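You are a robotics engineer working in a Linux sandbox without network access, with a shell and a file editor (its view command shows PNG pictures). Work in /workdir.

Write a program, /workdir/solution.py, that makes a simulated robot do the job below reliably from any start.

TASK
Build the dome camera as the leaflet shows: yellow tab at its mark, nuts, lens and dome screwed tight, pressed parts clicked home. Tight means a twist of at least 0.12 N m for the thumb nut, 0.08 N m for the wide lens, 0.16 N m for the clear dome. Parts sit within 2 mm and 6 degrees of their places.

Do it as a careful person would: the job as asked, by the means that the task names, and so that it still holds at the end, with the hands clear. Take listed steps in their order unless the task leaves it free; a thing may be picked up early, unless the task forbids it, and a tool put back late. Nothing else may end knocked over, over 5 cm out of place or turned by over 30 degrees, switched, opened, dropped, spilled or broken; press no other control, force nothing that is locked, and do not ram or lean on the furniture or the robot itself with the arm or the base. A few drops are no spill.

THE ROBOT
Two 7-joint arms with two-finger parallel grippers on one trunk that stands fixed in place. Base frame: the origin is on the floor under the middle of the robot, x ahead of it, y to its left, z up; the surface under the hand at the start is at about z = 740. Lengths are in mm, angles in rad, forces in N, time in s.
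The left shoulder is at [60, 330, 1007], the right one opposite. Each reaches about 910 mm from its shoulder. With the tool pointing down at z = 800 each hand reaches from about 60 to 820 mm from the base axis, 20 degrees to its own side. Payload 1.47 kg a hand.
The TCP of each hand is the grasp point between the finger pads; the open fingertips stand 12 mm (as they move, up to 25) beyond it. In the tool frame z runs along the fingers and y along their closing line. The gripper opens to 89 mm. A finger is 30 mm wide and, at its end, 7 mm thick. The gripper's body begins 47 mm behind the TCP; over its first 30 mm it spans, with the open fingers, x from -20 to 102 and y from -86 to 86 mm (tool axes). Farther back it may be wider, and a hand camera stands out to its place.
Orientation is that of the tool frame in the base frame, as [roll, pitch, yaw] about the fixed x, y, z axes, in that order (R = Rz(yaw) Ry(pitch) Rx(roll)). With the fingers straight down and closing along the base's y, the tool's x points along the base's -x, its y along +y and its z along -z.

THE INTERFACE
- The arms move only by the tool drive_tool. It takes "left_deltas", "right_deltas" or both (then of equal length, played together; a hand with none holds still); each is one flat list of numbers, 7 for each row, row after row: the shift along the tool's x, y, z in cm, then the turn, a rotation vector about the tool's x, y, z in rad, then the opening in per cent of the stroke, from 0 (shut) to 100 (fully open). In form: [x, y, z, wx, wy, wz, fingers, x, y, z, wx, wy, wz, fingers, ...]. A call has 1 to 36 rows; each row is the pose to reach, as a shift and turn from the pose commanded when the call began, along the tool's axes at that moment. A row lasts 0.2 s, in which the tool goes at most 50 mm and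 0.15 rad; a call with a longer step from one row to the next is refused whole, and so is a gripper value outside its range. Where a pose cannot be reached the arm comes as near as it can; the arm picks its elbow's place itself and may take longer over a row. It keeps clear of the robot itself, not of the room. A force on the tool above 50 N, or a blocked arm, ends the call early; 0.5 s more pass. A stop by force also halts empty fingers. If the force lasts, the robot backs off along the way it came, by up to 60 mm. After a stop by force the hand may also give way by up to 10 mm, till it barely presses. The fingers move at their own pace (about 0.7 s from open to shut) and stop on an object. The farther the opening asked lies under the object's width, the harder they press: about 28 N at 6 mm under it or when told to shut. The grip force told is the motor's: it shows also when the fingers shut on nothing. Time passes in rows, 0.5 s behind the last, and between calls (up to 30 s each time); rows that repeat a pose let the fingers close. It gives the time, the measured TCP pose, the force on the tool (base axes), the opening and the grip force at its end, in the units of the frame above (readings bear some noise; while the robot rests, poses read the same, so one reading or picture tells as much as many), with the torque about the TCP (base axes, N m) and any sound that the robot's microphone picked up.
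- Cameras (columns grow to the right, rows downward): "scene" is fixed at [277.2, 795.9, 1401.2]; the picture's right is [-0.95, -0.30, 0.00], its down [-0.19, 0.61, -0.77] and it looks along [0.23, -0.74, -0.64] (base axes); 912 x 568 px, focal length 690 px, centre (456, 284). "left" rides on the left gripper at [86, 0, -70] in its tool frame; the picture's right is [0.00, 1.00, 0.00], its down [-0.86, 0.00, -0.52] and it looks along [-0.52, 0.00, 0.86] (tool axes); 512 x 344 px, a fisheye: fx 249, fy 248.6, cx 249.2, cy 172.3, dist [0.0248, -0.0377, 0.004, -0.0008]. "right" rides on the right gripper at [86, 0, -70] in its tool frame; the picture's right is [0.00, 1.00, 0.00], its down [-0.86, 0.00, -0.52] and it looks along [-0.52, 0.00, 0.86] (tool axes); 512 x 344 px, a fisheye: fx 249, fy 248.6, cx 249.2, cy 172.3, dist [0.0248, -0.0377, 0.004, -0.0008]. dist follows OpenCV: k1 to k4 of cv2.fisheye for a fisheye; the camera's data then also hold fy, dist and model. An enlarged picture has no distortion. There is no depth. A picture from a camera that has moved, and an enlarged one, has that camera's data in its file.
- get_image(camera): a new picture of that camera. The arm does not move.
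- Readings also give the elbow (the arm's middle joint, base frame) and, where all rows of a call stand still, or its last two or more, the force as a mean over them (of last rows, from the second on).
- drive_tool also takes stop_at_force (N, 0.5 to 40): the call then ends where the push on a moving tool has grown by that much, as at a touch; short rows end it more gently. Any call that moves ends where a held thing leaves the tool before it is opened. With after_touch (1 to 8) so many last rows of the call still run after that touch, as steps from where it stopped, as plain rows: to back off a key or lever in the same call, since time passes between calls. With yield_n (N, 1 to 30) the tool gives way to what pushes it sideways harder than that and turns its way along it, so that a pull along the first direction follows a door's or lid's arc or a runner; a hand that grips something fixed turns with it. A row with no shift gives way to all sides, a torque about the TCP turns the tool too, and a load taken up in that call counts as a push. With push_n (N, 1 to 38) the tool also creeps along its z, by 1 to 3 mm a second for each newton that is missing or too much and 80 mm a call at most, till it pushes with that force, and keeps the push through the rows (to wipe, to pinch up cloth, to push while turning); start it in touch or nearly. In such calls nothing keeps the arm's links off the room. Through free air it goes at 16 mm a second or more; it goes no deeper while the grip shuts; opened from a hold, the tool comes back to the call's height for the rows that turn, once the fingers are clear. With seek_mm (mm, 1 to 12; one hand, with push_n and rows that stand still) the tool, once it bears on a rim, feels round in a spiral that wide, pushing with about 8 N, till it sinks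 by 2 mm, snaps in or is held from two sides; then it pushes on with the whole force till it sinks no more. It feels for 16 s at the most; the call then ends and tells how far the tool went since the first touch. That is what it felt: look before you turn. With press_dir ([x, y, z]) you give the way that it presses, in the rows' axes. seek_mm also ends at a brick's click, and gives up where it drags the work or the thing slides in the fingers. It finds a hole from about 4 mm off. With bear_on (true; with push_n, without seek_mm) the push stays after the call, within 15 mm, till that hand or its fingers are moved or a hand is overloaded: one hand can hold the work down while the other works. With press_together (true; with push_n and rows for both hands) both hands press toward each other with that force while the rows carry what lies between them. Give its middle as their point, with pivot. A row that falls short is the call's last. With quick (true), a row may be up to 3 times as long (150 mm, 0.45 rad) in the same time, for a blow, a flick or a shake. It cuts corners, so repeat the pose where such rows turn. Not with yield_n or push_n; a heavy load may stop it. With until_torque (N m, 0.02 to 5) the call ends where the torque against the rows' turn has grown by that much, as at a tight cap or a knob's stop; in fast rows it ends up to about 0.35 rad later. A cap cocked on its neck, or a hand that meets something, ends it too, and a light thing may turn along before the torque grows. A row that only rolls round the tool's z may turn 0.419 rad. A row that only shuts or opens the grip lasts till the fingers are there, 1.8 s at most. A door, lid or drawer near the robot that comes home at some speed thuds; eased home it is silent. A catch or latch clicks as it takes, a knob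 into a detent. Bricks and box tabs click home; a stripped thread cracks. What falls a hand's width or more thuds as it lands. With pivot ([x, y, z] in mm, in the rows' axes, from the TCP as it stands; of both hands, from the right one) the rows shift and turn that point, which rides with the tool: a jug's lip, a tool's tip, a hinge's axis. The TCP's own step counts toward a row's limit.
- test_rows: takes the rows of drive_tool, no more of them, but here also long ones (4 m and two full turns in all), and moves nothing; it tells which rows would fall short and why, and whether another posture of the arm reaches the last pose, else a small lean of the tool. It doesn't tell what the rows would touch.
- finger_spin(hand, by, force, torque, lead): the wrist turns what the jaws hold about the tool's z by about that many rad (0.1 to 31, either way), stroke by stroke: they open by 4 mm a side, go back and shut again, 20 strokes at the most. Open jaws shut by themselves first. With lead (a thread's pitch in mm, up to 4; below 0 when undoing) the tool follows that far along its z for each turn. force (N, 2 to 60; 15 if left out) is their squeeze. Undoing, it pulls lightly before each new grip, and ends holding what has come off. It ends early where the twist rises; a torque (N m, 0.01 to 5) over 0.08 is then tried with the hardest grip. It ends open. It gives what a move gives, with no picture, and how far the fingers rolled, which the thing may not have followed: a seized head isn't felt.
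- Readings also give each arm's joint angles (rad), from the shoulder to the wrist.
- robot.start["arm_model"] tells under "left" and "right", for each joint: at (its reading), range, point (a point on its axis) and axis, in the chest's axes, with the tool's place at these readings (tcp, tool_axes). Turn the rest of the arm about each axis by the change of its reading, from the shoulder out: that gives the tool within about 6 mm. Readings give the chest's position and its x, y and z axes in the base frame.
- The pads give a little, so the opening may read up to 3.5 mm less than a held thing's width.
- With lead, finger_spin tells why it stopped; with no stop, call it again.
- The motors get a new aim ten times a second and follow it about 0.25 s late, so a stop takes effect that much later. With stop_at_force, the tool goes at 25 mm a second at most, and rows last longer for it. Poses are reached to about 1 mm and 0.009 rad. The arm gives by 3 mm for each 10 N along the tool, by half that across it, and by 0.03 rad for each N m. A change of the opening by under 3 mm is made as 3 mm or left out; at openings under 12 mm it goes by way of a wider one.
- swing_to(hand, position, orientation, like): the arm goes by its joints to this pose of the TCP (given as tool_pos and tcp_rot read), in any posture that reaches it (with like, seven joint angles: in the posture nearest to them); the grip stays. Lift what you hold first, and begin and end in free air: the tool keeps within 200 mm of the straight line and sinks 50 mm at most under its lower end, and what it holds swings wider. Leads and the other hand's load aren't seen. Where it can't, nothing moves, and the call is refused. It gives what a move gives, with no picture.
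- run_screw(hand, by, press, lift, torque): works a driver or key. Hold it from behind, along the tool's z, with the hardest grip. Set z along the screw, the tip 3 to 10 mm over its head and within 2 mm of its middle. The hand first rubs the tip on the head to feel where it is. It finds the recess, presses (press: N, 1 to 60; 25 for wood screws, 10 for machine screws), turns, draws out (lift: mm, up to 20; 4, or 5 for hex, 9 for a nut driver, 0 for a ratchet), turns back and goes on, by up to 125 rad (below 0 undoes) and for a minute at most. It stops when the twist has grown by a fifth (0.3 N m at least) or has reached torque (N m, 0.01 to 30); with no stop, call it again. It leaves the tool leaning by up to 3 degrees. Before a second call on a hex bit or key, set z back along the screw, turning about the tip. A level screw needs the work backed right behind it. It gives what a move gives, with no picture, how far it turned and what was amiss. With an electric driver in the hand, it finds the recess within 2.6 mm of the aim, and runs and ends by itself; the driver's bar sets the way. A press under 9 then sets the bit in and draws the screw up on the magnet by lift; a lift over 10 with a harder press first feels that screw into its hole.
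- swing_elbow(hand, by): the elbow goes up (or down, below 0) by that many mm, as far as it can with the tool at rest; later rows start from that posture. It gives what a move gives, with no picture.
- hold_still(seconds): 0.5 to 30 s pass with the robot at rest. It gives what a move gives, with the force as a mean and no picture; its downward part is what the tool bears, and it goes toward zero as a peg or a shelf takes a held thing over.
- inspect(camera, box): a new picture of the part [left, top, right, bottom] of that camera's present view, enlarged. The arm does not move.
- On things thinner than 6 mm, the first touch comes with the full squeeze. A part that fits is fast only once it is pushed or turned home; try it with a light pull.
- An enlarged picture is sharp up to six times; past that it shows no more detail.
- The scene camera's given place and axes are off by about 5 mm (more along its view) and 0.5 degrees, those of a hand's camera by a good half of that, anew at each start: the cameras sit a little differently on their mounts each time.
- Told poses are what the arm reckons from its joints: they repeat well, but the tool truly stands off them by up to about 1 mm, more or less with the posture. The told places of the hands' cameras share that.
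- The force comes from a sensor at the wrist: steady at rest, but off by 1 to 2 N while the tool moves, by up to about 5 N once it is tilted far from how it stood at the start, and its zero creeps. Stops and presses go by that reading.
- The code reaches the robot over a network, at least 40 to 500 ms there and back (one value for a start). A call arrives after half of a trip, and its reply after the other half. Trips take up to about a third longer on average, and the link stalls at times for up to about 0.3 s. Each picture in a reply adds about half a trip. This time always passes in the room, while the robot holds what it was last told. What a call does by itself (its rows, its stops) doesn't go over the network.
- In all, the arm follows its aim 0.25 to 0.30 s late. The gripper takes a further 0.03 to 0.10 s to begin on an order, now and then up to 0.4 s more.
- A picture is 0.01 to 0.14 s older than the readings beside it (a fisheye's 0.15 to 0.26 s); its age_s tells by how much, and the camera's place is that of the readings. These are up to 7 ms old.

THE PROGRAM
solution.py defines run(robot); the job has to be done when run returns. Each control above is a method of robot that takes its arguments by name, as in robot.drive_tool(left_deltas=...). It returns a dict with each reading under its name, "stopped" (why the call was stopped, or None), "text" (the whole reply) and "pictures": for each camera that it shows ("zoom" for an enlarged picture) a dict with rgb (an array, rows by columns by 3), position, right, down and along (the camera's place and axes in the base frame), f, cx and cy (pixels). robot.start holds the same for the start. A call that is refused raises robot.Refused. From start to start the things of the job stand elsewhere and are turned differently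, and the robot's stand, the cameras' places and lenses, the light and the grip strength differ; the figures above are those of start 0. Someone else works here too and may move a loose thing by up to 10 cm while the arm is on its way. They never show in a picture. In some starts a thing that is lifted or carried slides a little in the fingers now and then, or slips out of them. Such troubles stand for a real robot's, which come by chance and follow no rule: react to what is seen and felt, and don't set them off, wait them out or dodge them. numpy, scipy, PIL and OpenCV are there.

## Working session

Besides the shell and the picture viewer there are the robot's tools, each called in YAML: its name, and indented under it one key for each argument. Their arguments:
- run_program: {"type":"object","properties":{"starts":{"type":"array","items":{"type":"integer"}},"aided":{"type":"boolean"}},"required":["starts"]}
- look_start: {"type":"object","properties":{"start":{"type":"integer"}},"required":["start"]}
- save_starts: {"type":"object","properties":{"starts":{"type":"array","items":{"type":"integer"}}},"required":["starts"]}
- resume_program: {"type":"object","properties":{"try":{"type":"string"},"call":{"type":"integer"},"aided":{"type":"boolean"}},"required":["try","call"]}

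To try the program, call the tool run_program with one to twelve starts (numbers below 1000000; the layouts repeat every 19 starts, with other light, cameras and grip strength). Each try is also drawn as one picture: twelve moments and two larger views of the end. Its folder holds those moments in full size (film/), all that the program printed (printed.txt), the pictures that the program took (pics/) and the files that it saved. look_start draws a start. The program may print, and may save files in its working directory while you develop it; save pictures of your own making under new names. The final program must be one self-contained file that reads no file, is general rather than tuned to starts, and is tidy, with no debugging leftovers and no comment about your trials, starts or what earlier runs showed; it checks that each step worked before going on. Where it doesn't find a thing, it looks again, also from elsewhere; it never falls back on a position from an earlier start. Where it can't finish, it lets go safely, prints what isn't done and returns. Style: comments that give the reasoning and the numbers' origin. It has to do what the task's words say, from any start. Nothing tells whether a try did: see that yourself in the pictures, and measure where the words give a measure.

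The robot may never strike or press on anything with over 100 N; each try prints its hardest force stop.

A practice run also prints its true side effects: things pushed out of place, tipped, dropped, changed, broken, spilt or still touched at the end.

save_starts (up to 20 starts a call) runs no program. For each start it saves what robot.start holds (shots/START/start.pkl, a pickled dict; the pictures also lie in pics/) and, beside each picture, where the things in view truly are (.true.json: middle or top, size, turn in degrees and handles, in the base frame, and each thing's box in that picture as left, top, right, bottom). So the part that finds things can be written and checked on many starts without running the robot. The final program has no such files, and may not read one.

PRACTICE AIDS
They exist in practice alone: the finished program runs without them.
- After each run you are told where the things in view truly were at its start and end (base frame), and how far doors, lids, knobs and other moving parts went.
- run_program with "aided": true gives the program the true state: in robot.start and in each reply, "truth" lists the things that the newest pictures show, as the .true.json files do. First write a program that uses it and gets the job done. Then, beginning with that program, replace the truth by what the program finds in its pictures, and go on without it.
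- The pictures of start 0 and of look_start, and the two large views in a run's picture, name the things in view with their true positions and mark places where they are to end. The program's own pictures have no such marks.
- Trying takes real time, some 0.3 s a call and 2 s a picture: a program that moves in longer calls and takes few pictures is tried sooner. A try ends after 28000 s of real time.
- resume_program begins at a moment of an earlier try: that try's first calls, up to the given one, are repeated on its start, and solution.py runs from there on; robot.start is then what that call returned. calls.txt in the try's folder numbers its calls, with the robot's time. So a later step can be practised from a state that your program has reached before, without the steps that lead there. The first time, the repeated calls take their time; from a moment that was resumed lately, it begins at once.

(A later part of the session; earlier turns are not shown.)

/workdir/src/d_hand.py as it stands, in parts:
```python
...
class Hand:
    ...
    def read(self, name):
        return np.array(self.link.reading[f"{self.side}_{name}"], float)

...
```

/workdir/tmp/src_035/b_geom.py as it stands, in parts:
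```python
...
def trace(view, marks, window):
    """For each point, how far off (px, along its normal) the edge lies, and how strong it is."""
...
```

run_program:
  starts: [39,40,41,42,43,44,45,46]
  aided: true

```text
start 39: the program ran to its end; ended at 2389 s after 1236 calls; force stops 0; side effects: none; picture: runs/036_start39/film.png
truly, at the start (base frame, mm): camera base middle [586.0, -43.0, 752.0], turned -1.0 degrees; spacer sleeve middle [709.0, 426.0, 745.0], turned 154.0 degrees; spacer sleeve middle [670.0, -84.0, 745.0], turned -105.0 degrees; spacer sleeve middle [580.0, 199.0, 753.0], turned 70.0 degrees; round board middle [667.0, 303.0, 763.0], turned 63.0 degrees; drying capsule middle [715.0, -35.0, 747.0], turned -45.0 degrees; light seal middle [411.0, -247.0, 745.0], turned -98.0 degrees; dome liner middle [449.0, -50.0, 752.0], turned 105.0 degrees; thumb nut middle [623.0, 153.0, 754.0], turned -1.0 degrees; thumb nut middle [548.0, 185.0, 754.0], turned -90.0 degrees; thumb nut middle [651.0, 202.0, 754.0], turned -73.0 degrees; microphone middle [488.0, 428.0, 747.0], turned 12.0 degrees; radio card middle [462.0, 33.0, 743.0], turned 54.0 degrees; night module middle [718.0, 152.0, 758.0], turned 25.0 degrees; infrared ring middle [597.0, -200.0, 755.0], turned -120.0 degrees; wide lens middle [492.0, -225.0, 754.0], turned 106.0 degrees
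truly, at the end (base frame, mm): camera base middle [567.0, -19.0, 752.0], turned 77.0 degrees; spacer sleeve middle [598.0, 6.0, 749.0], turned -25.0 degrees; spacer sleeve middle [531.0, -10.0, 749.0], turned 133.0 degrees; round board middle [568.0, -19.0, 770.0], turned 77.0 degrees; drying capsule middle [520.0, -101.0, 747.0], turned -59.0 degrees; light seal middle [411.0, -247.0, 745.0], turned -98.0 degrees; dome liner middle [449.0, -50.0, 752.0], turned 105.0 degrees; thumb nut middle [530.0, -10.0, 763.0], turned -150.0 degrees; thumb nut middle [584.0, -53.0, 763.0], turned -112.0 degrees; thumb nut middle [597.0, 5.0, 763.0], turned 7.0 degrees; microphone middle [544.0, -46.0, 764.0], turned -41.0 degrees; radio card middle [603.0, -27.0, 764.0], turned -104.0 degrees; night module middle [568.0, -19.0, 791.0], turned 77.0 degrees; infrared ring middle [597.0, -199.0, 755.0], turned -120.0 degrees; wide lens middle [493.0, -225.0, 754.0], turned 106.0 degrees; camera shell middle [626.0, -337.0, 768.0], turned 141.0 degrees
radio card: the right hand does not reach its place
drying capsule: the right hand does not reach its place
drying capsule: the right hand does not reach its place
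drying capsule: the right hand does not reach its place
microphone: the fingers do not get round the part
infrared ring: the right hand does not reach its place
infrared ring: the right hand does not reach its place
infrared ring: the right hand does not reach its place
Not done: drying capsule, infrared ring, wide lens, light seal, housing, dome liner, clear dome

start 40: the program ran to its end; ended at 2392 s after 1493 calls; force stops 0; side effects: none; picture: runs/036_start40/film.png
truly, at the start (base frame, mm): camera base middle [517.0, 21.0, 752.0], turned -90.0 degrees; spacer sleeve middle [598.0, 31.0, 745.0], turned 163.0 degrees; spacer sleeve middle [480.0, 163.0, 753.0], turned 140.0 degrees; spacer sleeve middle [530.0, 402.0, 753.0], turned -23.0 degrees; round board middle [503.0, 309.0, 763.0], turned -103.0 degrees; drying capsule middle [384.0, 261.0, 755.0], turned -103.0 degrees; light seal middle [247.0, -44.0, 745.0], turned 104.0 degrees; dome liner middle [359.0, -284.0, 760.0], turned -72.0 degrees; thumb nut middle [418.0, 38.0, 746.0], turned 147.0 degrees; thumb nut middle [507.0, 215.0, 754.0], turned -176.0 degrees; thumb nut middle [417.0, 294.0, 754.0], turned -90.0 degrees; microphone middle [282.0, 406.0, 747.0], turned 66.0 degrees; radio card middle [371.0, 14.0, 743.0], turned -148.0 degrees; night module middle [396.0, 86.0, 750.0], turned -44.0 degrees; infrared ring middle [299.0, 42.0, 747.0], turned 23.0 degrees; wide lens middle [256.0, -210.0, 746.0], turned -28.0 degrees
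truly, at the end (base frame, mm): camera base middle [511.0, 40.0, 752.0], turned -3.0 degrees; spacer sleeve middle [513.0, 78.0, 749.0], turned -110.0 degrees; spacer sleeve middle [540.0, 15.0, 749.0], turned -146.0 degrees; spacer sleeve middle [480.0, 18.0, 749.0], turned 26.0 degrees; round board middle [511.0, 40.0, 770.0], turned -2.0 degrees; drying capsule middle [384.0, 261.0, 755.0], turned -103.0 degrees; light seal middle [247.0, -44.0, 745.0], turned 104.0 degrees; dome liner middle [359.0, -284.0, 760.0], turned -72.0 degrees; thumb nut middle [539.0, 16.0, 766.0], turned -57.0 degrees; thumb nut middle [512.0, 78.0, 763.0], turned -44.0 degrees; thumb nut middle [480.0, 18.0, 763.0], turned 164.0 degrees; microphone middle [282.0, 406.0, 747.0], turned 66.0 degrees; radio card middle [390.0, 211.0, 751.0], turned -110.0 degrees; night module middle [396.0, 86.0, 750.0], turned -44.0 degrees; infrared ring middle [299.0, 42.0, 747.0], turned 23.0 degrees; wide lens middle [256.0, -210.0, 746.0], turned -28.0 degrees
thumb nut: the base with its board is not where it was
thumb nut: the thumb nut stands 2.2 mm too high
thumb nut: the thumb nut stands 2.1 mm too high
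thumb nut: the thumb nut stands 2.7 mm too high
thumb nut: the thumb nut does not get tight
radio card: the fingers do not get round the part
radio card: the left hand does not reach its place
radio card: the left hand does not reach its place
drying capsule: the left hand does not reach its place
drying capsule: the left hand does not reach its place
drying capsule: the left hand does not reach its place
microphone: the left hand does not reach its place
microphone: the left hand does not reach its place
microphone: the left hand does not reach its place
night module: the left hand does not reach its place
night module: the left hand does not reach its place
night module: the left hand does not reach its place
Not done: thumb nut, thumb nut, radio card, drying capsule, microphone, night module, infrared ring, wide lens, light seal, housing, dome liner, clear dome

start 41: the program ran to its end; ended at 2522 s after 1429 calls; force stops 0; side effects: none; picture: runs/036_start41/film.png
truly, at the start (base frame, mm): camera base middle [577.0, -60.0, 752.0], turned 17.0 degrees; spacer sleeve middle [413.0, 79.0, 745.0], turned -15.0 degrees; spacer sleeve middle [461.0, 87.0, 753.0], turned 44.0 degrees; spacer sleeve middle [624.0, 291.0, 753.0], turned -169.0 degrees; round board middle [662.0, 199.0, 763.0], turned 34.0 degrees; drying capsule middle [525.0, 367.0, 747.0], turned -18.0 degrees; light seal middle [430.0, -76.0, 745.0], turned 42.0 degrees; dome liner middle [565.0, -399.0, 760.0], turned 57.0 degrees; thumb nut middle [668.0, 97.0, 754.0], turned 121.0 degrees; thumb nut middle [546.0, 149.0, 754.0], turned 171.0 degrees; thumb nut middle [561.0, 183.0, 754.0], turned 149.0 degrees; microphone middle [412.0, -19.0, 747.0], turned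 100.0 degrees; radio card middle [413.0, 232.0, 743.0], turned -135.0 degrees; night module middle [563.0, 239.0, 758.0], turned -178.0 degrees; infrared ring middle [412.0, -242.0, 747.0], turned 108.0 degrees; wide lens middle [415.0, -349.0, 746.0], turned -121.0 degrees
truly, at the end (base frame, mm): camera base middle [559.0, -13.0, 761.0], turned 68.0 degrees; spacer sleeve middle [525.0, 2.0, 761.0], turned 36.0 degrees; spacer sleeve middle [593.0, 6.0, 762.0], turned 62.0 degrees; spacer sleeve middle [570.0, -49.0, 752.0], turned -163.0 degrees; round board middle [560.0, -16.0, 779.0], turned 68.0 degrees; drying capsule middle [556.0, 20.0, 779.0], turned -60.0 degrees; light seal middle [430.0, -76.0, 745.0], turned 42.0 degrees; dome liner middle [565.0, -399.0, 760.0], turned 57.0 degrees; thumb nut middle [524.0, -1.0, 774.0], turned -15.0 degrees; thumb nut middle [570.0, -51.0, 766.0], turned 155.0 degrees; thumb nut middle [592.0, 4.0, 775.0], turned -136.0 degrees; microphone middle [533.0, -38.0, 769.0], turned 110.0 degrees; radio card middle [593.0, -28.0, 771.0], turned -112.0 degrees; night module middle [560.0, -20.0, 800.0], turned 66.0 degrees; infrared ring middle [560.0, -20.0, 801.0], turned 132.0 degrees; wide lens middle [415.0, -349.0, 746.0], turned -121.0 degrees
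infrared ring: the base with its board is not where it was
infrared ring: the base with its board is not to be seen
infrared ring: the base with its board is not to be seen
wide lens: the base with its board is not to be seen
wide lens: the base with its board is not to be seen
wide lens: the base with its board is not to be seen
light seal: the base with its board is not to be seen
light seal: the base with its board is not to be seen
Not done: infrared ring, wide lens, light seal, housing, dome liner, clear dome

start 42: the program ran to its end; ended at 2358 s after 1101 calls; force stops 1, the hardest at 50 N; side effects: none; picture: runs/036_start42/film.png
truly, at the start (base frame, mm): camera base middle [632.0, -99.0, 752.0], turned -98.0 degrees; spacer sleeve middle [413.0, 284.0, 745.0], turned -43.0 degrees; spacer sleeve middle [490.0, 185.0, 753.0], turned -118.0 degrees; spacer sleeve middle [704.0, -9.0, 745.0], turned -177.0 degrees; round board middle [692.0, 223.0, 763.0], turned -129.0 degrees; drying capsule middle [551.0, 147.0, 755.0], turned 77.0 degrees; light seal middle [545.0, -224.0, 753.0], turned -143.0 degrees; dome liner middle [510.0, -120.0, 752.0], turned -29.0 degrees; thumb nut middle [490.0, -40.0, 746.0], turned -111.0 degrees; thumb nut middle [627.0, 122.0, 754.0], turned 70.0 degrees; thumb nut middle [595.0, 193.0, 754.0], turned 0.0 degrees; microphone middle [602.0, -5.0, 747.0], turned 2.0 degrees; radio card middle [766.0, -164.0, 743.0], turned -75.0 degrees; night module middle [499.0, 248.0, 758.0], turned -97.0 degrees; infrared ring middle [467.0, -244.0, 755.0], turned -88.0 degrees; wide lens middle [477.0, -353.0, 754.0], turned -59.0 degrees
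truly, at the end (base frame, mm): camera base middle [582.0, -61.0, 752.0], turned 66.0 degrees; spacer sleeve middle [548.0, -45.0, 749.0], turned 83.0 degrees; spacer sleeve middle [592.0, -98.0, 749.0], turned 26.0 degrees; round board middle [582.0, -61.0, 770.0], turned 65.0 degrees; drying capsule middle [581.0, -25.0, 764.0], turned 53.0 degrees; light seal middle [582.0, -61.0, 798.0], turned -145.0 degrees; dome liner middle [582.0, -60.0, 793.0], turned -25.0 degrees; thumb nut middle [548.0, -45.0, 763.0], turned 90.0 degrees; thumb nut middle [616.0, -43.0, 763.0], turned 150.0 degrees; thumb nut middle [591.0, -98.0, 763.0], turned -31.0 degrees; microphone middle [554.0, -83.0, 764.0], turned 125.0 degrees; radio card middle [615.0, -76.0, 764.0], turned -114.0 degrees; night module middle [582.0, -61.0, 791.0], turned 62.0 degrees; infrared ring middle [582.0, -61.0, 793.0], turned -89.0 degrees; wide lens middle [582.0, -61.0, 800.0], turned -32.0 degrees; camera shell middle [582.0, -61.0, 765.0], turned -38.0 degrees
thumb nut: the thumb nut does not get tight
radio card: the right hand does not reach its place
Not done: thumb nut

start 43: the program ran to its end; ended at 2560 s after 1304 calls; force stops 0; side effects: none; picture: runs/036_start43/film.png
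truly, at the start (base frame, mm): camera base middle [433.0, -72.0, 752.0], turned -170.0 degrees; spacer sleeve middle [576.0, -89.0, 745.0], turned -100.0 degrees; spacer sleeve middle [261.0, 314.0, 745.0], turned -31.0 degrees; spacer sleeve middle [251.0, 156.0, 745.0], turned 109.0 degrees; round board middle [490.0, 256.0, 763.0], turned -177.0 degrees; drying capsule middle [257.0, 274.0, 747.0], turned 20.0 degrees; light seal middle [567.0, -133.0, 745.0], turned -170.0 degrees; dome liner middle [315.0, -146.0, 752.0], turned -160.0 degrees; thumb nut middle [550.0, 3.0, 746.0], turned 125.0 degrees; thumb nut middle [424.0, 153.0, 754.0], turned -64.0 degrees; thumb nut middle [503.0, 176.0, 754.0], turned -162.0 degrees; microphone middle [420.0, 370.0, 747.0], turned 85.0 degrees; radio card middle [533.0, -47.0, 743.0], turned 125.0 degrees; night module middle [498.0, 95.0, 758.0], turned -54.0 degrees; infrared ring middle [359.0, -253.0, 755.0], turned 7.0 degrees; wide lens middle [240.0, -345.0, 746.0], turned 143.0 degrees
truly, at the end (base frame, mm): camera base middle [444.0, -79.0, 752.0], turned 109.0 degrees; spacer sleeve middle [476.0, -99.0, 749.0], turned -171.0 degrees; spacer sleeve middle [457.0, -42.0, 749.0], turned -168.0 degrees; spacer sleeve middle [409.0, -91.0, 749.0], turned 24.0 degrees; round board middle [444.0, -79.0, 770.0], turned 108.0 degrees; drying capsule middle [418.0, -54.0, 764.0], turned 25.0 degrees; light seal middle [444.0, -79.0, 798.0], turned -148.0 degrees; dome liner middle [444.0, -79.0, 793.0], turned -137.0 degrees; thumb nut middle [408.0, -91.0, 763.0], turned 112.0 degrees; thumb nut middle [456.0, -43.0, 763.0], turned 55.0 degrees; thumb nut middle [476.0, -99.0, 763.0], turned -140.0 degrees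; microphone middle [438.0, -114.0, 764.0], turned 59.0 degrees; radio card middle [478.0, -67.0, 764.0], turned -71.0 degrees; night module middle [444.0, -78.0, 791.0], turned 103.0 degrees; infrared ring middle [444.0, -78.0, 793.0], turned 50.0 degrees; wide lens middle [444.0, -78.0, 800.0], turned -149.0 degrees
spacer sleeve: the fingers do not get round the part
night module: the right hand was stopped on its way: stopped in row 10 (right hand): the held thing left the tool; the commanded pose is now the measured one
light seal: the left hand does not reach its place
dome liner: the dome liner stands 4.0 mm too high
clear dome: the left hand does not reach its place
clear dome: the left hand does not reach its place
Not done: clear dome

start 44: the program ran to its end; ended at 712 s after 304 calls; force stops 0; side effects: none; picture: runs/036_start44/film.png
truly, at the start (base frame, mm): camera base middle [534.0, -89.0, 752.0], turned 177.0 degrees; spacer sleeve middle [518.0, 0.0, 745.0], turned 58.0 degrees; spacer sleeve middle [663.0, 19.0, 745.0], turned 41.0 degrees; spacer sleeve middle [671.0, -24.0, 745.0], turned 150.0 degrees; round board middle [687.0, 245.0, 763.0], turned -166.0 degrees; drying capsule middle [480.0, 237.0, 747.0], turned 78.0 degrees; light seal middle [595.0, -400.0, 753.0], turned 18.0 degrees; dome liner middle [681.0, -213.0, 760.0], turned 127.0 degrees; thumb nut middle [562.0, 121.0, 754.0], turned -85.0 degrees; thumb nut middle [584.0, 194.0, 754.0], turned 17.0 degrees; thumb nut middle [542.0, 291.0, 754.0], turned -65.0 degrees; microphone middle [507.0, 158.0, 755.0], turned -4.0 degrees; radio card middle [727.0, -86.0, 743.0], turned 51.0 degrees; night module middle [778.0, -91.0, 750.0],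 turned 70.0 degrees; infrared ring middle [598.0, -322.0, 755.0], turned -87.0 degrees; wide lens middle [468.0, -296.0, 746.0], turned -141.0 degrees
truly, at the end (base frame, mm): camera base middle [534.0, -89.0, 752.0], turned 177.0 degrees; spacer sleeve middle [504.0, -79.0, 749.0], turned -6.0 degrees; spacer sleeve middle [532.0, -127.0, 749.0], turned 20.0 degrees; spacer sleeve middle [565.0, -67.0, 749.0], turned 142.0 degrees; round board middle [687.0, 245.0, 763.0], turned -166.0 degrees; drying capsule middle [480.0, 237.0, 747.0], turned 78.0 degrees; light seal middle [595.0, -400.0, 753.0], turned 18.0 degrees; dome liner middle [681.0, -213.0, 760.0], turned 127.0 degrees; thumb nut middle [562.0, 121.0, 754.0], turned -85.0 degrees; thumb nut middle [584.0, 194.0, 754.0], turned 17.0 degrees; thumb nut middle [542.0, 291.0, 754.0], turned -65.0 degrees; microphone middle [507.0, 158.0, 755.0], turned -4.0 degrees; radio card middle [727.0, -86.0, 743.0], turned 51.0 degrees; night module middle [778.0, -91.0, 750.0], turned 70.0 degrees; infrared ring middle [598.0, -322.0, 755.0], turned -87.0 degrees; wide lens middle [468.0, -296.0, 746.0], turned -141.0 degrees
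spacer sleeve: the right hand was stopped on its way: stopped in row 10 (right hand): the held thing left the tool; the commanded pose is now the measured one
spacer sleeve: no spacer sleeve is to be seen
spacer sleeve: no spacer sleeve is to be seen
spacer sleeve: the spacer sleeve is not where it was
Not done: spacer sleeve, board, thumb nut, thumb nut, thumb nut, radio card, drying capsule, microphone, night module, infrared ring, wide lens, light seal, housing, dome liner, clear dome

start 45: the program ran to its end; ended at 2531 s after 1527 calls; force stops 0; side effects: none; picture: runs/036_start45/film.png
truly, at the start (base frame, mm): camera base middle [518.0, 3.0, 752.0], turned 91.0 degrees; spacer sleeve middle [475.0, 91.0, 745.0], turned -41.0 degrees; spacer sleeve middle [367.0, 284.0, 753.0], turned -95.0 degrees; spacer sleeve middle [489.0, 225.0, 753.0], turned -20.0 degrees; round board middle [529.0, 312.0, 763.0], turned -108.0 degrees; drying capsule middle [656.0, 455.0, 747.0], turned 62.0 degrees; light seal middle [474.0, -307.0, 753.0], turned 165.0 degrees; dome liner middle [307.0, -135.0, 752.0], turned -111.0 degrees; thumb nut middle [427.0, 230.0, 754.0], turned -128.0 degrees; thumb nut middle [433.0, 281.0, 754.0], turned 135.0 degrees; thumb nut middle [417.0, 324.0, 754.0], turned 65.0 degrees; microphone middle [440.0, 476.0, 747.0], turned 122.0 degrees; radio card middle [321.0, 111.0, 743.0], turned 145.0 degrees; night module middle [370.0, 7.0, 750.0], turned -56.0 degrees; infrared ring middle [457.0, -159.0, 755.0], turned -178.0 degrees; wide lens middle [428.0, -235.0, 754.0], turned -91.0 degrees
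truly, at the end (base frame, mm): camera base middle [528.0, 27.0, 752.0], turned 76.0 degrees; spacer sleeve middle [544.0, -8.0, 749.0], turned -68.0 degrees; spacer sleeve middle [559.0, 50.0, 749.0], turned -140.0 degrees; spacer sleeve middle [492.0, 36.0, 749.0], turned -58.0 degrees; round board middle [529.0, 27.0, 770.0], turned 76.0 degrees; drying capsule middle [520.0, 62.0, 764.0], turned 32.0 degrees; light seal middle [529.0, 26.0, 798.0], turned -164.0 degrees; dome liner middle [307.0, -135.0, 752.0], turned -111.0 degrees; thumb nut middle [558.0, 50.0, 763.0], turned -54.0 degrees; thumb nut middle [491.0, 36.0, 763.0], turned -20.0 degrees; thumb nut middle [544.0, -8.0, 763.0], turned 28.0 degrees; microphone middle [504.0, 0.0, 764.0], turned 78.0 degrees; radio card middle [564.0, 18.0, 764.0], turned -104.0 degrees; night module middle [529.0, 27.0, 791.0], turned 76.0 degrees; infrared ring middle [529.0, 27.0, 793.0], turned -162.0 degrees; wide lens middle [529.0, 27.0, 800.0], turned -74.0 degrees
thumb nut: the base with its board is not where it was
radio card: the radio card does not go in
radio card: the radio card does not go in
drying capsule: the drying capsule stands 2.4 mm too high
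wide lens: the holding hand finds no hold
light seal: the right hand was stopped on its way: stopped in row 6 (right hand): the held thing left the tool; the commanded pose is now the measured one
light seal: the right hand does not reach its place
Not done: housing, dome liner, clear dome

start 46: the program ran to its end; ended at 2254 s after 1272 calls; force stops 0; side effects: none; picture: runs/036_start46/film.png
truly, at the start (base frame, mm): camera base middle [626.0, 67.0, 752.0], turned 149.0 degrees; spacer sleeve middle [470.0, 444.0, 753.0], turned -157.0 degrees; spacer sleeve middle [581.0, 290.0, 753.0], turned 162.0 degrees; spacer sleeve middle [659.0, 216.0, 753.0], turned 126.0 degrees; round board middle [672.0, 385.0, 763.0], turned 154.0 degrees; drying capsule middle [807.0, 284.0, 747.0], turned 113.0 degrees; light seal middle [446.0, 22.0, 745.0], turned 46.0 degrees; dome liner middle [512.0, -226.0, 760.0], turned 71.0 degrees; thumb nut middle [607.0, 258.0, 754.0], turned -13.0 degrees; thumb nut middle [541.0, 330.0, 754.0], turned -178.0 degrees; thumb nut middle [534.0, 450.0, 754.0], turned -6.0 degrees; microphone middle [502.0, 250.0, 755.0], turned 147.0 degrees; radio card middle [412.0, 390.0, 743.0], turned 91.0 degrees; night module middle [699.0, 273.0, 758.0], turned 119.0 degrees; infrared ring middle [471.0, 100.0, 747.0], turned 89.0 degrees; wide lens middle [509.0, -139.0, 754.0], turned -64.0 degrees
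truly, at the end (base frame, mm): camera base middle [572.0, 44.0, 752.0], turned 107.0 degrees; spacer sleeve middle [585.0, 80.0, 749.0], turned 116.0 degrees; spacer sleeve middle [536.0, 33.0, 749.0], turned 84.0 degrees; spacer sleeve middle [604.0, 22.0, 749.0], turned 65.0 degrees; round board middle [572.0, 44.0, 770.0], turned 107.0 degrees; drying capsule middle [547.0, 69.0, 764.0], turned 100.0 degrees; light seal middle [572.0, 44.0, 798.0], turned 46.0 degrees; dome liner middle [572.0, 44.0, 793.0], turned 89.0 degrees; thumb nut middle [603.0, 22.0, 763.0], turned -8.0 degrees; thumb nut middle [536.0, 33.0, 763.0], turned 45.0 degrees; thumb nut middle [585.0, 79.0, 763.0], turned -168.0 degrees; microphone middle [565.0, 8.0, 764.0], turned 135.0 degrees; radio card middle [606.0, 54.0, 764.0], turned -73.0 degrees; night module middle [572.0, 44.0, 791.0], turned 107.0 degrees; infrared ring middle [572.0, 44.0, 793.0], turned -61.0 degrees; wide lens middle [572.0, 44.0, 800.0], turned 109.0 degrees
thumb nut: the right hand does not reach its place
thumb nut: the right hand does not reach its place
thumb nut: the right hand does not reach its place
wide lens: the wide lens does not get tight
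clear dome: the clear dome does not get tight
Not done: thumb nut, wide lens, clear dome
```

```bash
cd /workdir; tail -qn1 runs/036*/trace.txt; cat > tr.py <<'E'
import sys,re
def load(run,s): return open(f'runs/{run}_start{s}/trace.txt').read().split('\n')
def short(l):
    l=re.sub(r'\s+',' ',l).replace('[ ','[').replace(' ]',']').replace('base with its board','deck').replace('base with its housing','shell').replace('out of reach, approached as far as the arm can','OOR').replace('array(','').replace('np.float64','')
    return l.strip()
if __name__=='__main__':
    run,s=sys.argv[1:3]; L=load(run,s); a=sys.argv[3]
    if a.isdigit():
        b=int(sys.argv[4]); pat=sys.argv[5] if len(sys.argv)>5 else None
        for l in L:
            m=re.match(r' *(\d+) ',l)
            if m and int(a)<=int(m[1])<=b and not re.search(r'LOWER|= lower',l) and not (pat and re.search(pat,l)): print(short(l)[:230])
    else:
        n=int(sys.argv[4]); k=int(sys.argv[5]) if len(sys.argv)>5 else 1
        idx=[i for i,l in enumerate(L) if re.search(a,l)]
        for i in idx[:k]:
            for l in L[max(0,i-n):i+1]: print(short(l)[:250])
            print('--')
E
for s in 39 40 42 43 45 46; do echo "== $s"; python3 tr.py 036 $s "does not reach" 4; done
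```

```text
1236 2389.2  END real 5515 cpu 162
1493 2392.0  END real 6029 cpu 122
1429 2522.1  END real 5912 cpu 278
1101 2357.6  END real 7400 cpu 75
1304 2559.4  END real 7189 cpu 149
 304  711.7  END real 1177 cpu 190
1527 2530.6  END real 6834 cpu 149
1272 2253.8  END real 7560 cpu 109
== 39
507 1074.0 . R 16 [425.7 44.8 802.6] y-2.35 l0.39 w-2.02 s-2.03 g22.0/28 [-0.5 -0.1 0.2] right hand OOR: row 8 (row 8: joint 1 at its end (1 is at the shoulder); short by 3.0 mm and 0.10
508 1075.2 . R 10 [425.7 44.3 802.2] y-2.35 l0.38 w-2.02 s-2.03 g22.0/28 [-0.6 -0.1 0.1] right hand OOR: row 2 (row 2: joint 1 at its end (1 is at the shoulder); short by 4.0 mm and 0.14
509 1076.4 . R 10 [426.3 43.3 808.5] y-2.35 l0.38 w-2.04 s-2.04 g22.0/28 [-0.2 -0.1 0.2] right hand OOR: row 2 (row 2: joint 1 at its end (1 is at the shoulder); short by 5.0 mm and 0.12
510 1077.7 . R 10 [426.3 43. 808.5] y-2.35 l0.38 w-2.04 s-2.04 g22.0/28 [-0.1 -0.1 0.1] right hand OOR: row 2 (row 2: joint 1 at its end (1 is at the shoulder); short by 4.0 mm and 0.12
510 1077.7 TROUBLE put_down the right hand does not reach its place
--
== 40
881 1772.4 . L 14 [351.1 225.7 827.6] y2.79 l0.95 w-1.60 s-1.60 g88.8/0 [-1.5 0.4 -1.] left hand OOR: row 1 (row 1: the arm would meet the robot's body; short by 27.0 mm and 0.0 rad)
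882 1773.5 . L 14 [351.1 225.7 827.6] y2.79 l0.95 w-1.60 s-1.60 g88.8/0 [-1.9 0.4 -1.3] left hand OOR: row 1 (row 1: the arm would meet the robot's body; short by 27.0 mm and 0.0 rad)
884 1775.2 . L 19 [351.1 225.7 827.6] y2.79 l0.95 w-1.60 s-1.60 g88.8/0 [-1.8 0.4 -1.] left hand OOR: row 2 (row 2: the arm would meet the robot's body; short by 15.0 mm and 0.105 rad)
885 1776.5 . L 19 [351.1 225.7 827.6] y2.79 l0.95 w-1.60 s-1.60 g88.8/0 [-1.9 0.2 -1.4] left hand OOR: row 2 (row 2: the arm would meet the robot's body; short by 15.0 mm and 0.105 rad)
885 1776.5 TROUBLE survey the left hand does not reach its place
--
== 42
604 1330.5 . R 23 [734.6 -164.2 827.] y-1.96 l0.19 w-0.91 s0.04 g30.1/0 [0. 0.6 0.] right hand OOR: row 2 (row 2: the arm is stretched; short by 2.0 mm and 0.105 rad)
605 1331.9 . R 23 [733.8 -164.7 826.7] y-1.98 l0.19 w-0.88 s0.04 g30.1/0 [0.1 0.6 -0.1] right hand OOR: row 2 (row 2: the arm is stretched; short by 2.0 mm and 0.105 rad)
606 1333.2 . R 23 [732.5 -164.7 826.3] y-2.01 l0.19 w-0.86 s0.04 g30.1/0 [-0.2 0.3 -0.2] right hand OOR: row 2 (row 2: the arm is stretched; short by 3.0 mm and 0.105 rad)
607 1334.5 . R 23 [731.6 -165.2 827.4] y-2.05 l0.19 w-0.82 s0.03 g30.1/0 [0.1 1. 0.7] right hand OOR: row 2 (row 2: the arm is stretched; short by 2.0 mm and 0.087 rad)
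607 1334.5 TROUBLE pick the right hand does not reach its place
--
== 43
921 1872.4 . L 5 [558.3 -98.2 832.2] y2.36 l0.76 w-2.08 s-2.00 g10.0/0 [0.1 -0.1 0.9] left hand OOR: row 2 (row 2: joint 1 at its end (1 is at the shoulder); short by 20.0 mm and 0.01
922 1873.6 . L 5 [558.1 -98.3 832.2] y2.36 l0.76 w-2.08 s-2.00 g10.0/0 [0. -0.2 0.8] left hand OOR: row 2 (row 2: joint 1 at its end (1 is at the shoulder); short by 21.0 mm and 0.03
923 1874.8 . L 5 [558.2 -98.2 832.2] y2.36 l0.76 w-2.08 s-2.00 g10.0/0 [0. -0.1 0.7] left hand OOR: row 2 (row 2: joint 1 at its end (1 is at the shoulder); short by 24.0 mm and 0.03
924 1876.0 . L 5 [558.2 -98.3 832.2] y2.36 l0.76 w-2.08 s-2.00 g10.0/0 [-0.1 -0.1 0.8] left hand OOR: row 2 (row 2: joint 1 at its end (1 is at the shoulder); short by 24.0 mm and 0.03
924 1876.0 TROUBLE pick the left hand does not reach its place
--
== 45
1435 2399.0 . R 10 [514.9 9.9 848.2] y-2.60 l0.37 w-2.12 s-2.22 g9.9/0 [-1.8 0.4 0.8] right hand OOR: row 5 (row 5: joint 1 at its end (1 is at the shoulder); short by 4.0 mm and 0.10
1436 2400.0 . R 7 [514.8 8.6 848.5] y-2.60 l0.36 w-2.13 s-2.23 g9.9/0 [-1.6 0.3 0.3] right hand OOR: row 2 (row 2: joint 1 at its end (1 is at the shoulder); short by 6.0 mm and 0.12
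1437 2400.9 . R 7 [514.9 8.6 848.4] y-2.60 l0.36 w-2.13 s-2.23 g9.9/0 [-1.6 0.3 0.3] right hand OOR: row 2 (row 2: joint 1 at its end (1 is at the shoulder); short by 5.0 mm and 0.12
1438 2401.9 . R 7 [514.9 8.6 848.4] y-2.60 l0.36 w-2.13 s-2.23 g9.9/0 [-1.7 0.2 0.3] right hand OOR: row 2 (row 2: joint 1 at its end (1 is at the shoulder); short by 5.0 mm and 0.12
1438 2401.9 TROUBLE standing_proud the right hand does not reach its place
--
== 46
486 917.9 . ELBOW right -0.50 -> -0.24 [-0.1 0. -0.3] right hand OOR: row 1
487 922.3 . R 22 [379.5 -379.4 980.] y-0.82 l0.50 w-3.06 s-0.59 g0.0/19 [-0.3 1.3 -0.3] right hand OOR: row 19 (row 19: joint 3, 7 at its end (1 is at the shoulder); short by 1.0 mm and
488 923.5 . R 3 [379.2 -380.2 978.6] y-0.89 l0.52 w-3.05 s-0.64 g0.0/20 [-0.3 1.2 -0.3]
489 924.8 . R 3 [379.3 -381.1 979.] y-0.95 l0.52 w-3.01 s-0.66 g0.0/20 [-0.2 1.3 -0.2]
489 924.8 TROUBLE hold_down the right hand does not reach its place
--
```

```bash
cd /workdir && ls && cat mk.sh && cat xcfg.py xlog.py && wc -l src/*
```

```text
__pycache__
ba.py
dev.py
e1.py
e10.py
e11.py
e12.py
e13.py
e14.py
e15.py
e16.py
e2.py
e3.py
e4.py
e5.py
e6.py
e7.py
e8.py
e9.py
lib.py
mk.sh
mock.py
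mont.py
pics
res.sh
runs
shots
solution.py
src
start0
sv.py
t1.py
t10.py
t11.py
t12.py
t13.py
t14.py
t15.py
t16.py
t17.py
t18.py
t2.py
t3.py
t4.py
t5.py
t6.py
t7.py
t8.py
t9.py
tmp
tools.py
tr.py
xcfg.py
xdev.py
xexp.py
xlog.py
#!/bin/sh
cd /workdir
cat src/[a-y]*.py "$@" > /workdir/solution.py
python3 -m py_compile solution.py
def _build(self):
    lost=True; undone=[]
    for step in STEPS:
        clicks=self.link.clicks
        for k in range(3):
            if _S['clock']>2500: return undone+STEPS[STEPS.index(step):]
            try:
                if lost: self.survey()
                lost=False
                self.do(step,clicks); break
            except Trouble as trouble:
                print(f"{step.kind.name}: {trouble}"); self.withdraw()
                if 'tight' in str(trouble): undone.append(step); break
                lost=True
        else:
            undone.append(step)
            if step.kind in (SLEEVE,BOARD,MODULE,IR_RING,HOUSING) and step not in self.bench.fitted: return undone+STEPS[STEPS.index(step)+1:]
    return undone
Builder.build=_build


# ---------------- development only: tracing ----------------
import time, pickle, os, traceback, json
np.set_printoptions(precision=2, suppress=True, linewidth=200)
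_T=open('trace.txt','w',buffering=1); _S=dict(n=0,clock=0,depth=0,truth=[],link=None,fit=None,t0=time.time())
def log(*a): print('%4d %6.1f'%(_S['n'],_S['clock']),' '*_S['depth'],*a,file=_T)
_call0=Link.call
def _slouch(r,s):
    P=Pose(r[s+'_tool_pos'],Rotation.from_euler('xyz',r[s+'_tcp_rot']).as_matrix()); o=1 if s=='left' else -1
    return wrap(r[s+'_joint angles'][6]-o*(yaw_of(P)-heading(P.at-(60,330*o,0)))-math.pi)
def _call(self,name,**k):
    _S['n']+=1; _S['link']=self
    before=self.reading
    r=_call0(self,name,**k)
    if 'clock' in r: _S['clock']=r['clock']
    if r.get('truth'): _S['truth']=r['truth']
    extra=' '.join(l for l in r['text'].split('\n') if not l.startswith(('left_','right_','chest','clock','left joints','right joints','stopped in','stops so','truth')))
    if name=='drive_tool':
        s='left' if 'left_deltas' in k else 'right'; o=' '.join('%s=%s'%(a[:5],b) for a,b in k.items() if not a.endswith('deltas') and a not in('press_dir','quick'))
        P=Pose(r[s+'_tool_pos'],Rotation.from_euler('xyz',r[s+'_tcp_rot']).as_matrix())
        log('.',s[0].upper(),len(k[s+'_deltas'])//7,P.at,'y%.2f l%.2f w%.2f s%.2f'%(yaw_of(P),P.lean,r[s+'_joint angles'][6],_slouch(r,s)),'g%.1f/%.0f'%(r[s+'_finger_gap'],r.get(s+'_gripper_force',0)),np.array(r[s+'_ft_force']),o or '',('STOP '+r['stopped'].split('; the comm')[0].replace('stopped in ','').replace('the force on the tool changed by as much as was asked','force').replace('the torque grew by the amount asked','torque').replace(' (%s hand)'%s,'')[:110]) if r['stopped'] else '',extra[:140])
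    elif name=='swing_elbow': s=k['hand']; log('. ELBOW',s,'%.2f -> %.2f'%(_slouch(before,s),_slouch(r,s)),np.array(r[s+'_tool_pos'])-before[s+'_tool_pos'],r['stopped'] or '',extra[:100])
    elif 'heard' in extra: log('.',name,extra[-80:])
    return r
Link.call=_call
_view0=Hand.view; _V=open('views.jsonl','w',buffering=1)
def _view(self,box):
    v=_view0(self,box); v.n=_S['n']
    print(json.dumps(dict(n=v.n,side=self.side,gap=self.gap,cam=[v.camera.at.tolist(),v.camera.axes.tolist()],tool=[v.tool.at.tolist(),v.tool.axes.tolist()],truth=_S['truth'])),file=_V)
    return v
Hand.view=_view
_NAME={'base':'camera base','board':'round board','housing':'camera shell','base with its board':'camera base','base with its housing':'camera base'}
def _err(kind,p):
    c=[t for t in _S['truth'] if t['name']==_NAME.get(kind.name,kind.name) and 'centre' in t]
    if not c: return ''
    t=min(c,key=lambda t:apart(t['centre'],p.at))
    return 'true-fit %s yaw %.1f'%(np.r_[t['centre'][:2],t['foot_top_z'][0]]-p.at,math.degrees(wrap(math.radians(t['yaw'])-p.yaw)))
_settle0=settle
def settle(sights,pose,slack,*a,**k):
    f=_settle0(sights,pose,slack,*a,**k)
    if _S.get('kind'):
        kind=_S['kind'][-1]; pr=k.get('prior') or _S['exp'][-1]
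        log('FIT',kind.name,'view',getattr(sights[0][0],'n','?'),f.pose.at,'yaw %.1f lean %.3f sup %.2f n %d'%(math.degrees(f.pose.yaw),f.pose.lean,f.support,f.count),'moved',f.pose.at-pr.at,'%.1f'%math.degrees(wrap(f.pose.yaw-pr.yaw)),_err(kind,f.pose))
    return f
_S['kind']=[]; _S['exp']=[]
def _fmt(x):
    if isinstance(x,Hand): return x.side
    if isinstance(x,Step): return '%s@%s'%(x.kind.name,np.array(x.seat))
    if isinstance(x,Kind): return x.name
    if isinstance(x,Thing): return '%s%s'%(x.kind.name,x.pose.at.round())
    if isinstance(x,Plan): return 'Plan(%.1f %s %s y%.2f held%s lean%.2f -> %s)'%(x.cost,x.hand.side,_fmt(x.thing),x.start.yaw,x.grip.held.at,x.grip.held.lean,x.goal and (x.goal.at,round(x.goal.yaw,2)))
    if isinstance(x,Pose): return '%s'%x.at
    if isinstance(x,(float,np.floating)): return '%.3f'%x
    if isinstance(x,list): return '[%d]'%len(x)
    return str(x)
def _wrap(cls,name,ctx=None):
    f0=getattr(cls,name)
    def f(self,*a,**k):
        if not ctx or name=='standing_proud': log(name.upper(),*map(_fmt,a))
        if ctx: c=ctx(self,*a); _S['kind'].append(c[0]); _S['exp'].append(c[1])
        _S['depth']+=1
        try: r=f0(self,*a,**k)
        except Trouble as e:
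            if not hasattr(e,'logged'): log('TROUBLE',name,e); e.logged=True
            raise
        finally:
            _S['depth']-=1
            if ctx: _S['kind'].pop(); _S['exp'].pop()
        if r is not None and (not ctx or name=='standing_proud'): log('=',name,_fmt(r))
        return r
    setattr(cls,name,f)
for _n in 'survey pick put_down relay withdraw close_on'.split(): _wrap(Worker,_n)
for _n in 'stand_card present insert press_home run_down hold_down tighten do'.split(): _wrap(Builder,_n)
_wrap(Worker,'find_work',lambda s,h,*a:(s.bench.stage,s.bench.work))
_wrap(Worker,'find_part',lambda s,h,t,p:(t.kind,p))
_wrap(Worker,'find_load',lambda s,h:(h.load.kind,h.pose*h.load.held))
_wrap(Builder,'standing_proud',lambda s,h,st:(st.kind,s.bench.work*Pose(st.seat)))
_wrap(Hand,'lower')
_tw0=Hand.twist
def _tw(self,p):
    r=_tw0(self,p); log('twist %.3f'%r); return r
Hand.twist=_tw
_mf0=mount_from_fingers
def mount_from_fingers(v):
    r=_mf0(v); log('CAL',r[0].at,'sup %.2f'%r[1]); return r
_learn0=Bench.learn
def _learn(self,views):
    m=_learn0(self,views)
    log('LEARN',len(views),'missing',[k.name for k in m],'work',self.work and (self.work.at,round(self.work.yaw,2)),'leaflet',[(l.pose.at[0].round(),round(l.pose.yaw,2)) for l in self.leaflet],'trays',len(self.trays))
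    log('  ',' '.join('%s%s%.2f'%(t.kind.name.split()[-1]+('(st)' if t.kind is CARD else ''),t.pose.at[:2].round(),t.score) for t in self.loose))
    return m
Bench.learn=_learn
_run0=run
def run(robot):
    try: _run0(robot)
    except Exception as e: log(traceback.format_exc()); print('CRASH',repr(e))
    finally: log('END real %.0f cpu %.0f'%(time.time()-_S['t0'],time.process_time()))
   12 src/a_head.py
  345 src/b_geom.py
  152 src/c_shapes.py
  290 src/d_hand.py
  187 src/e_find.py
  190 src/f_bench.py
  487 src/g_job.py
 1663 total
```

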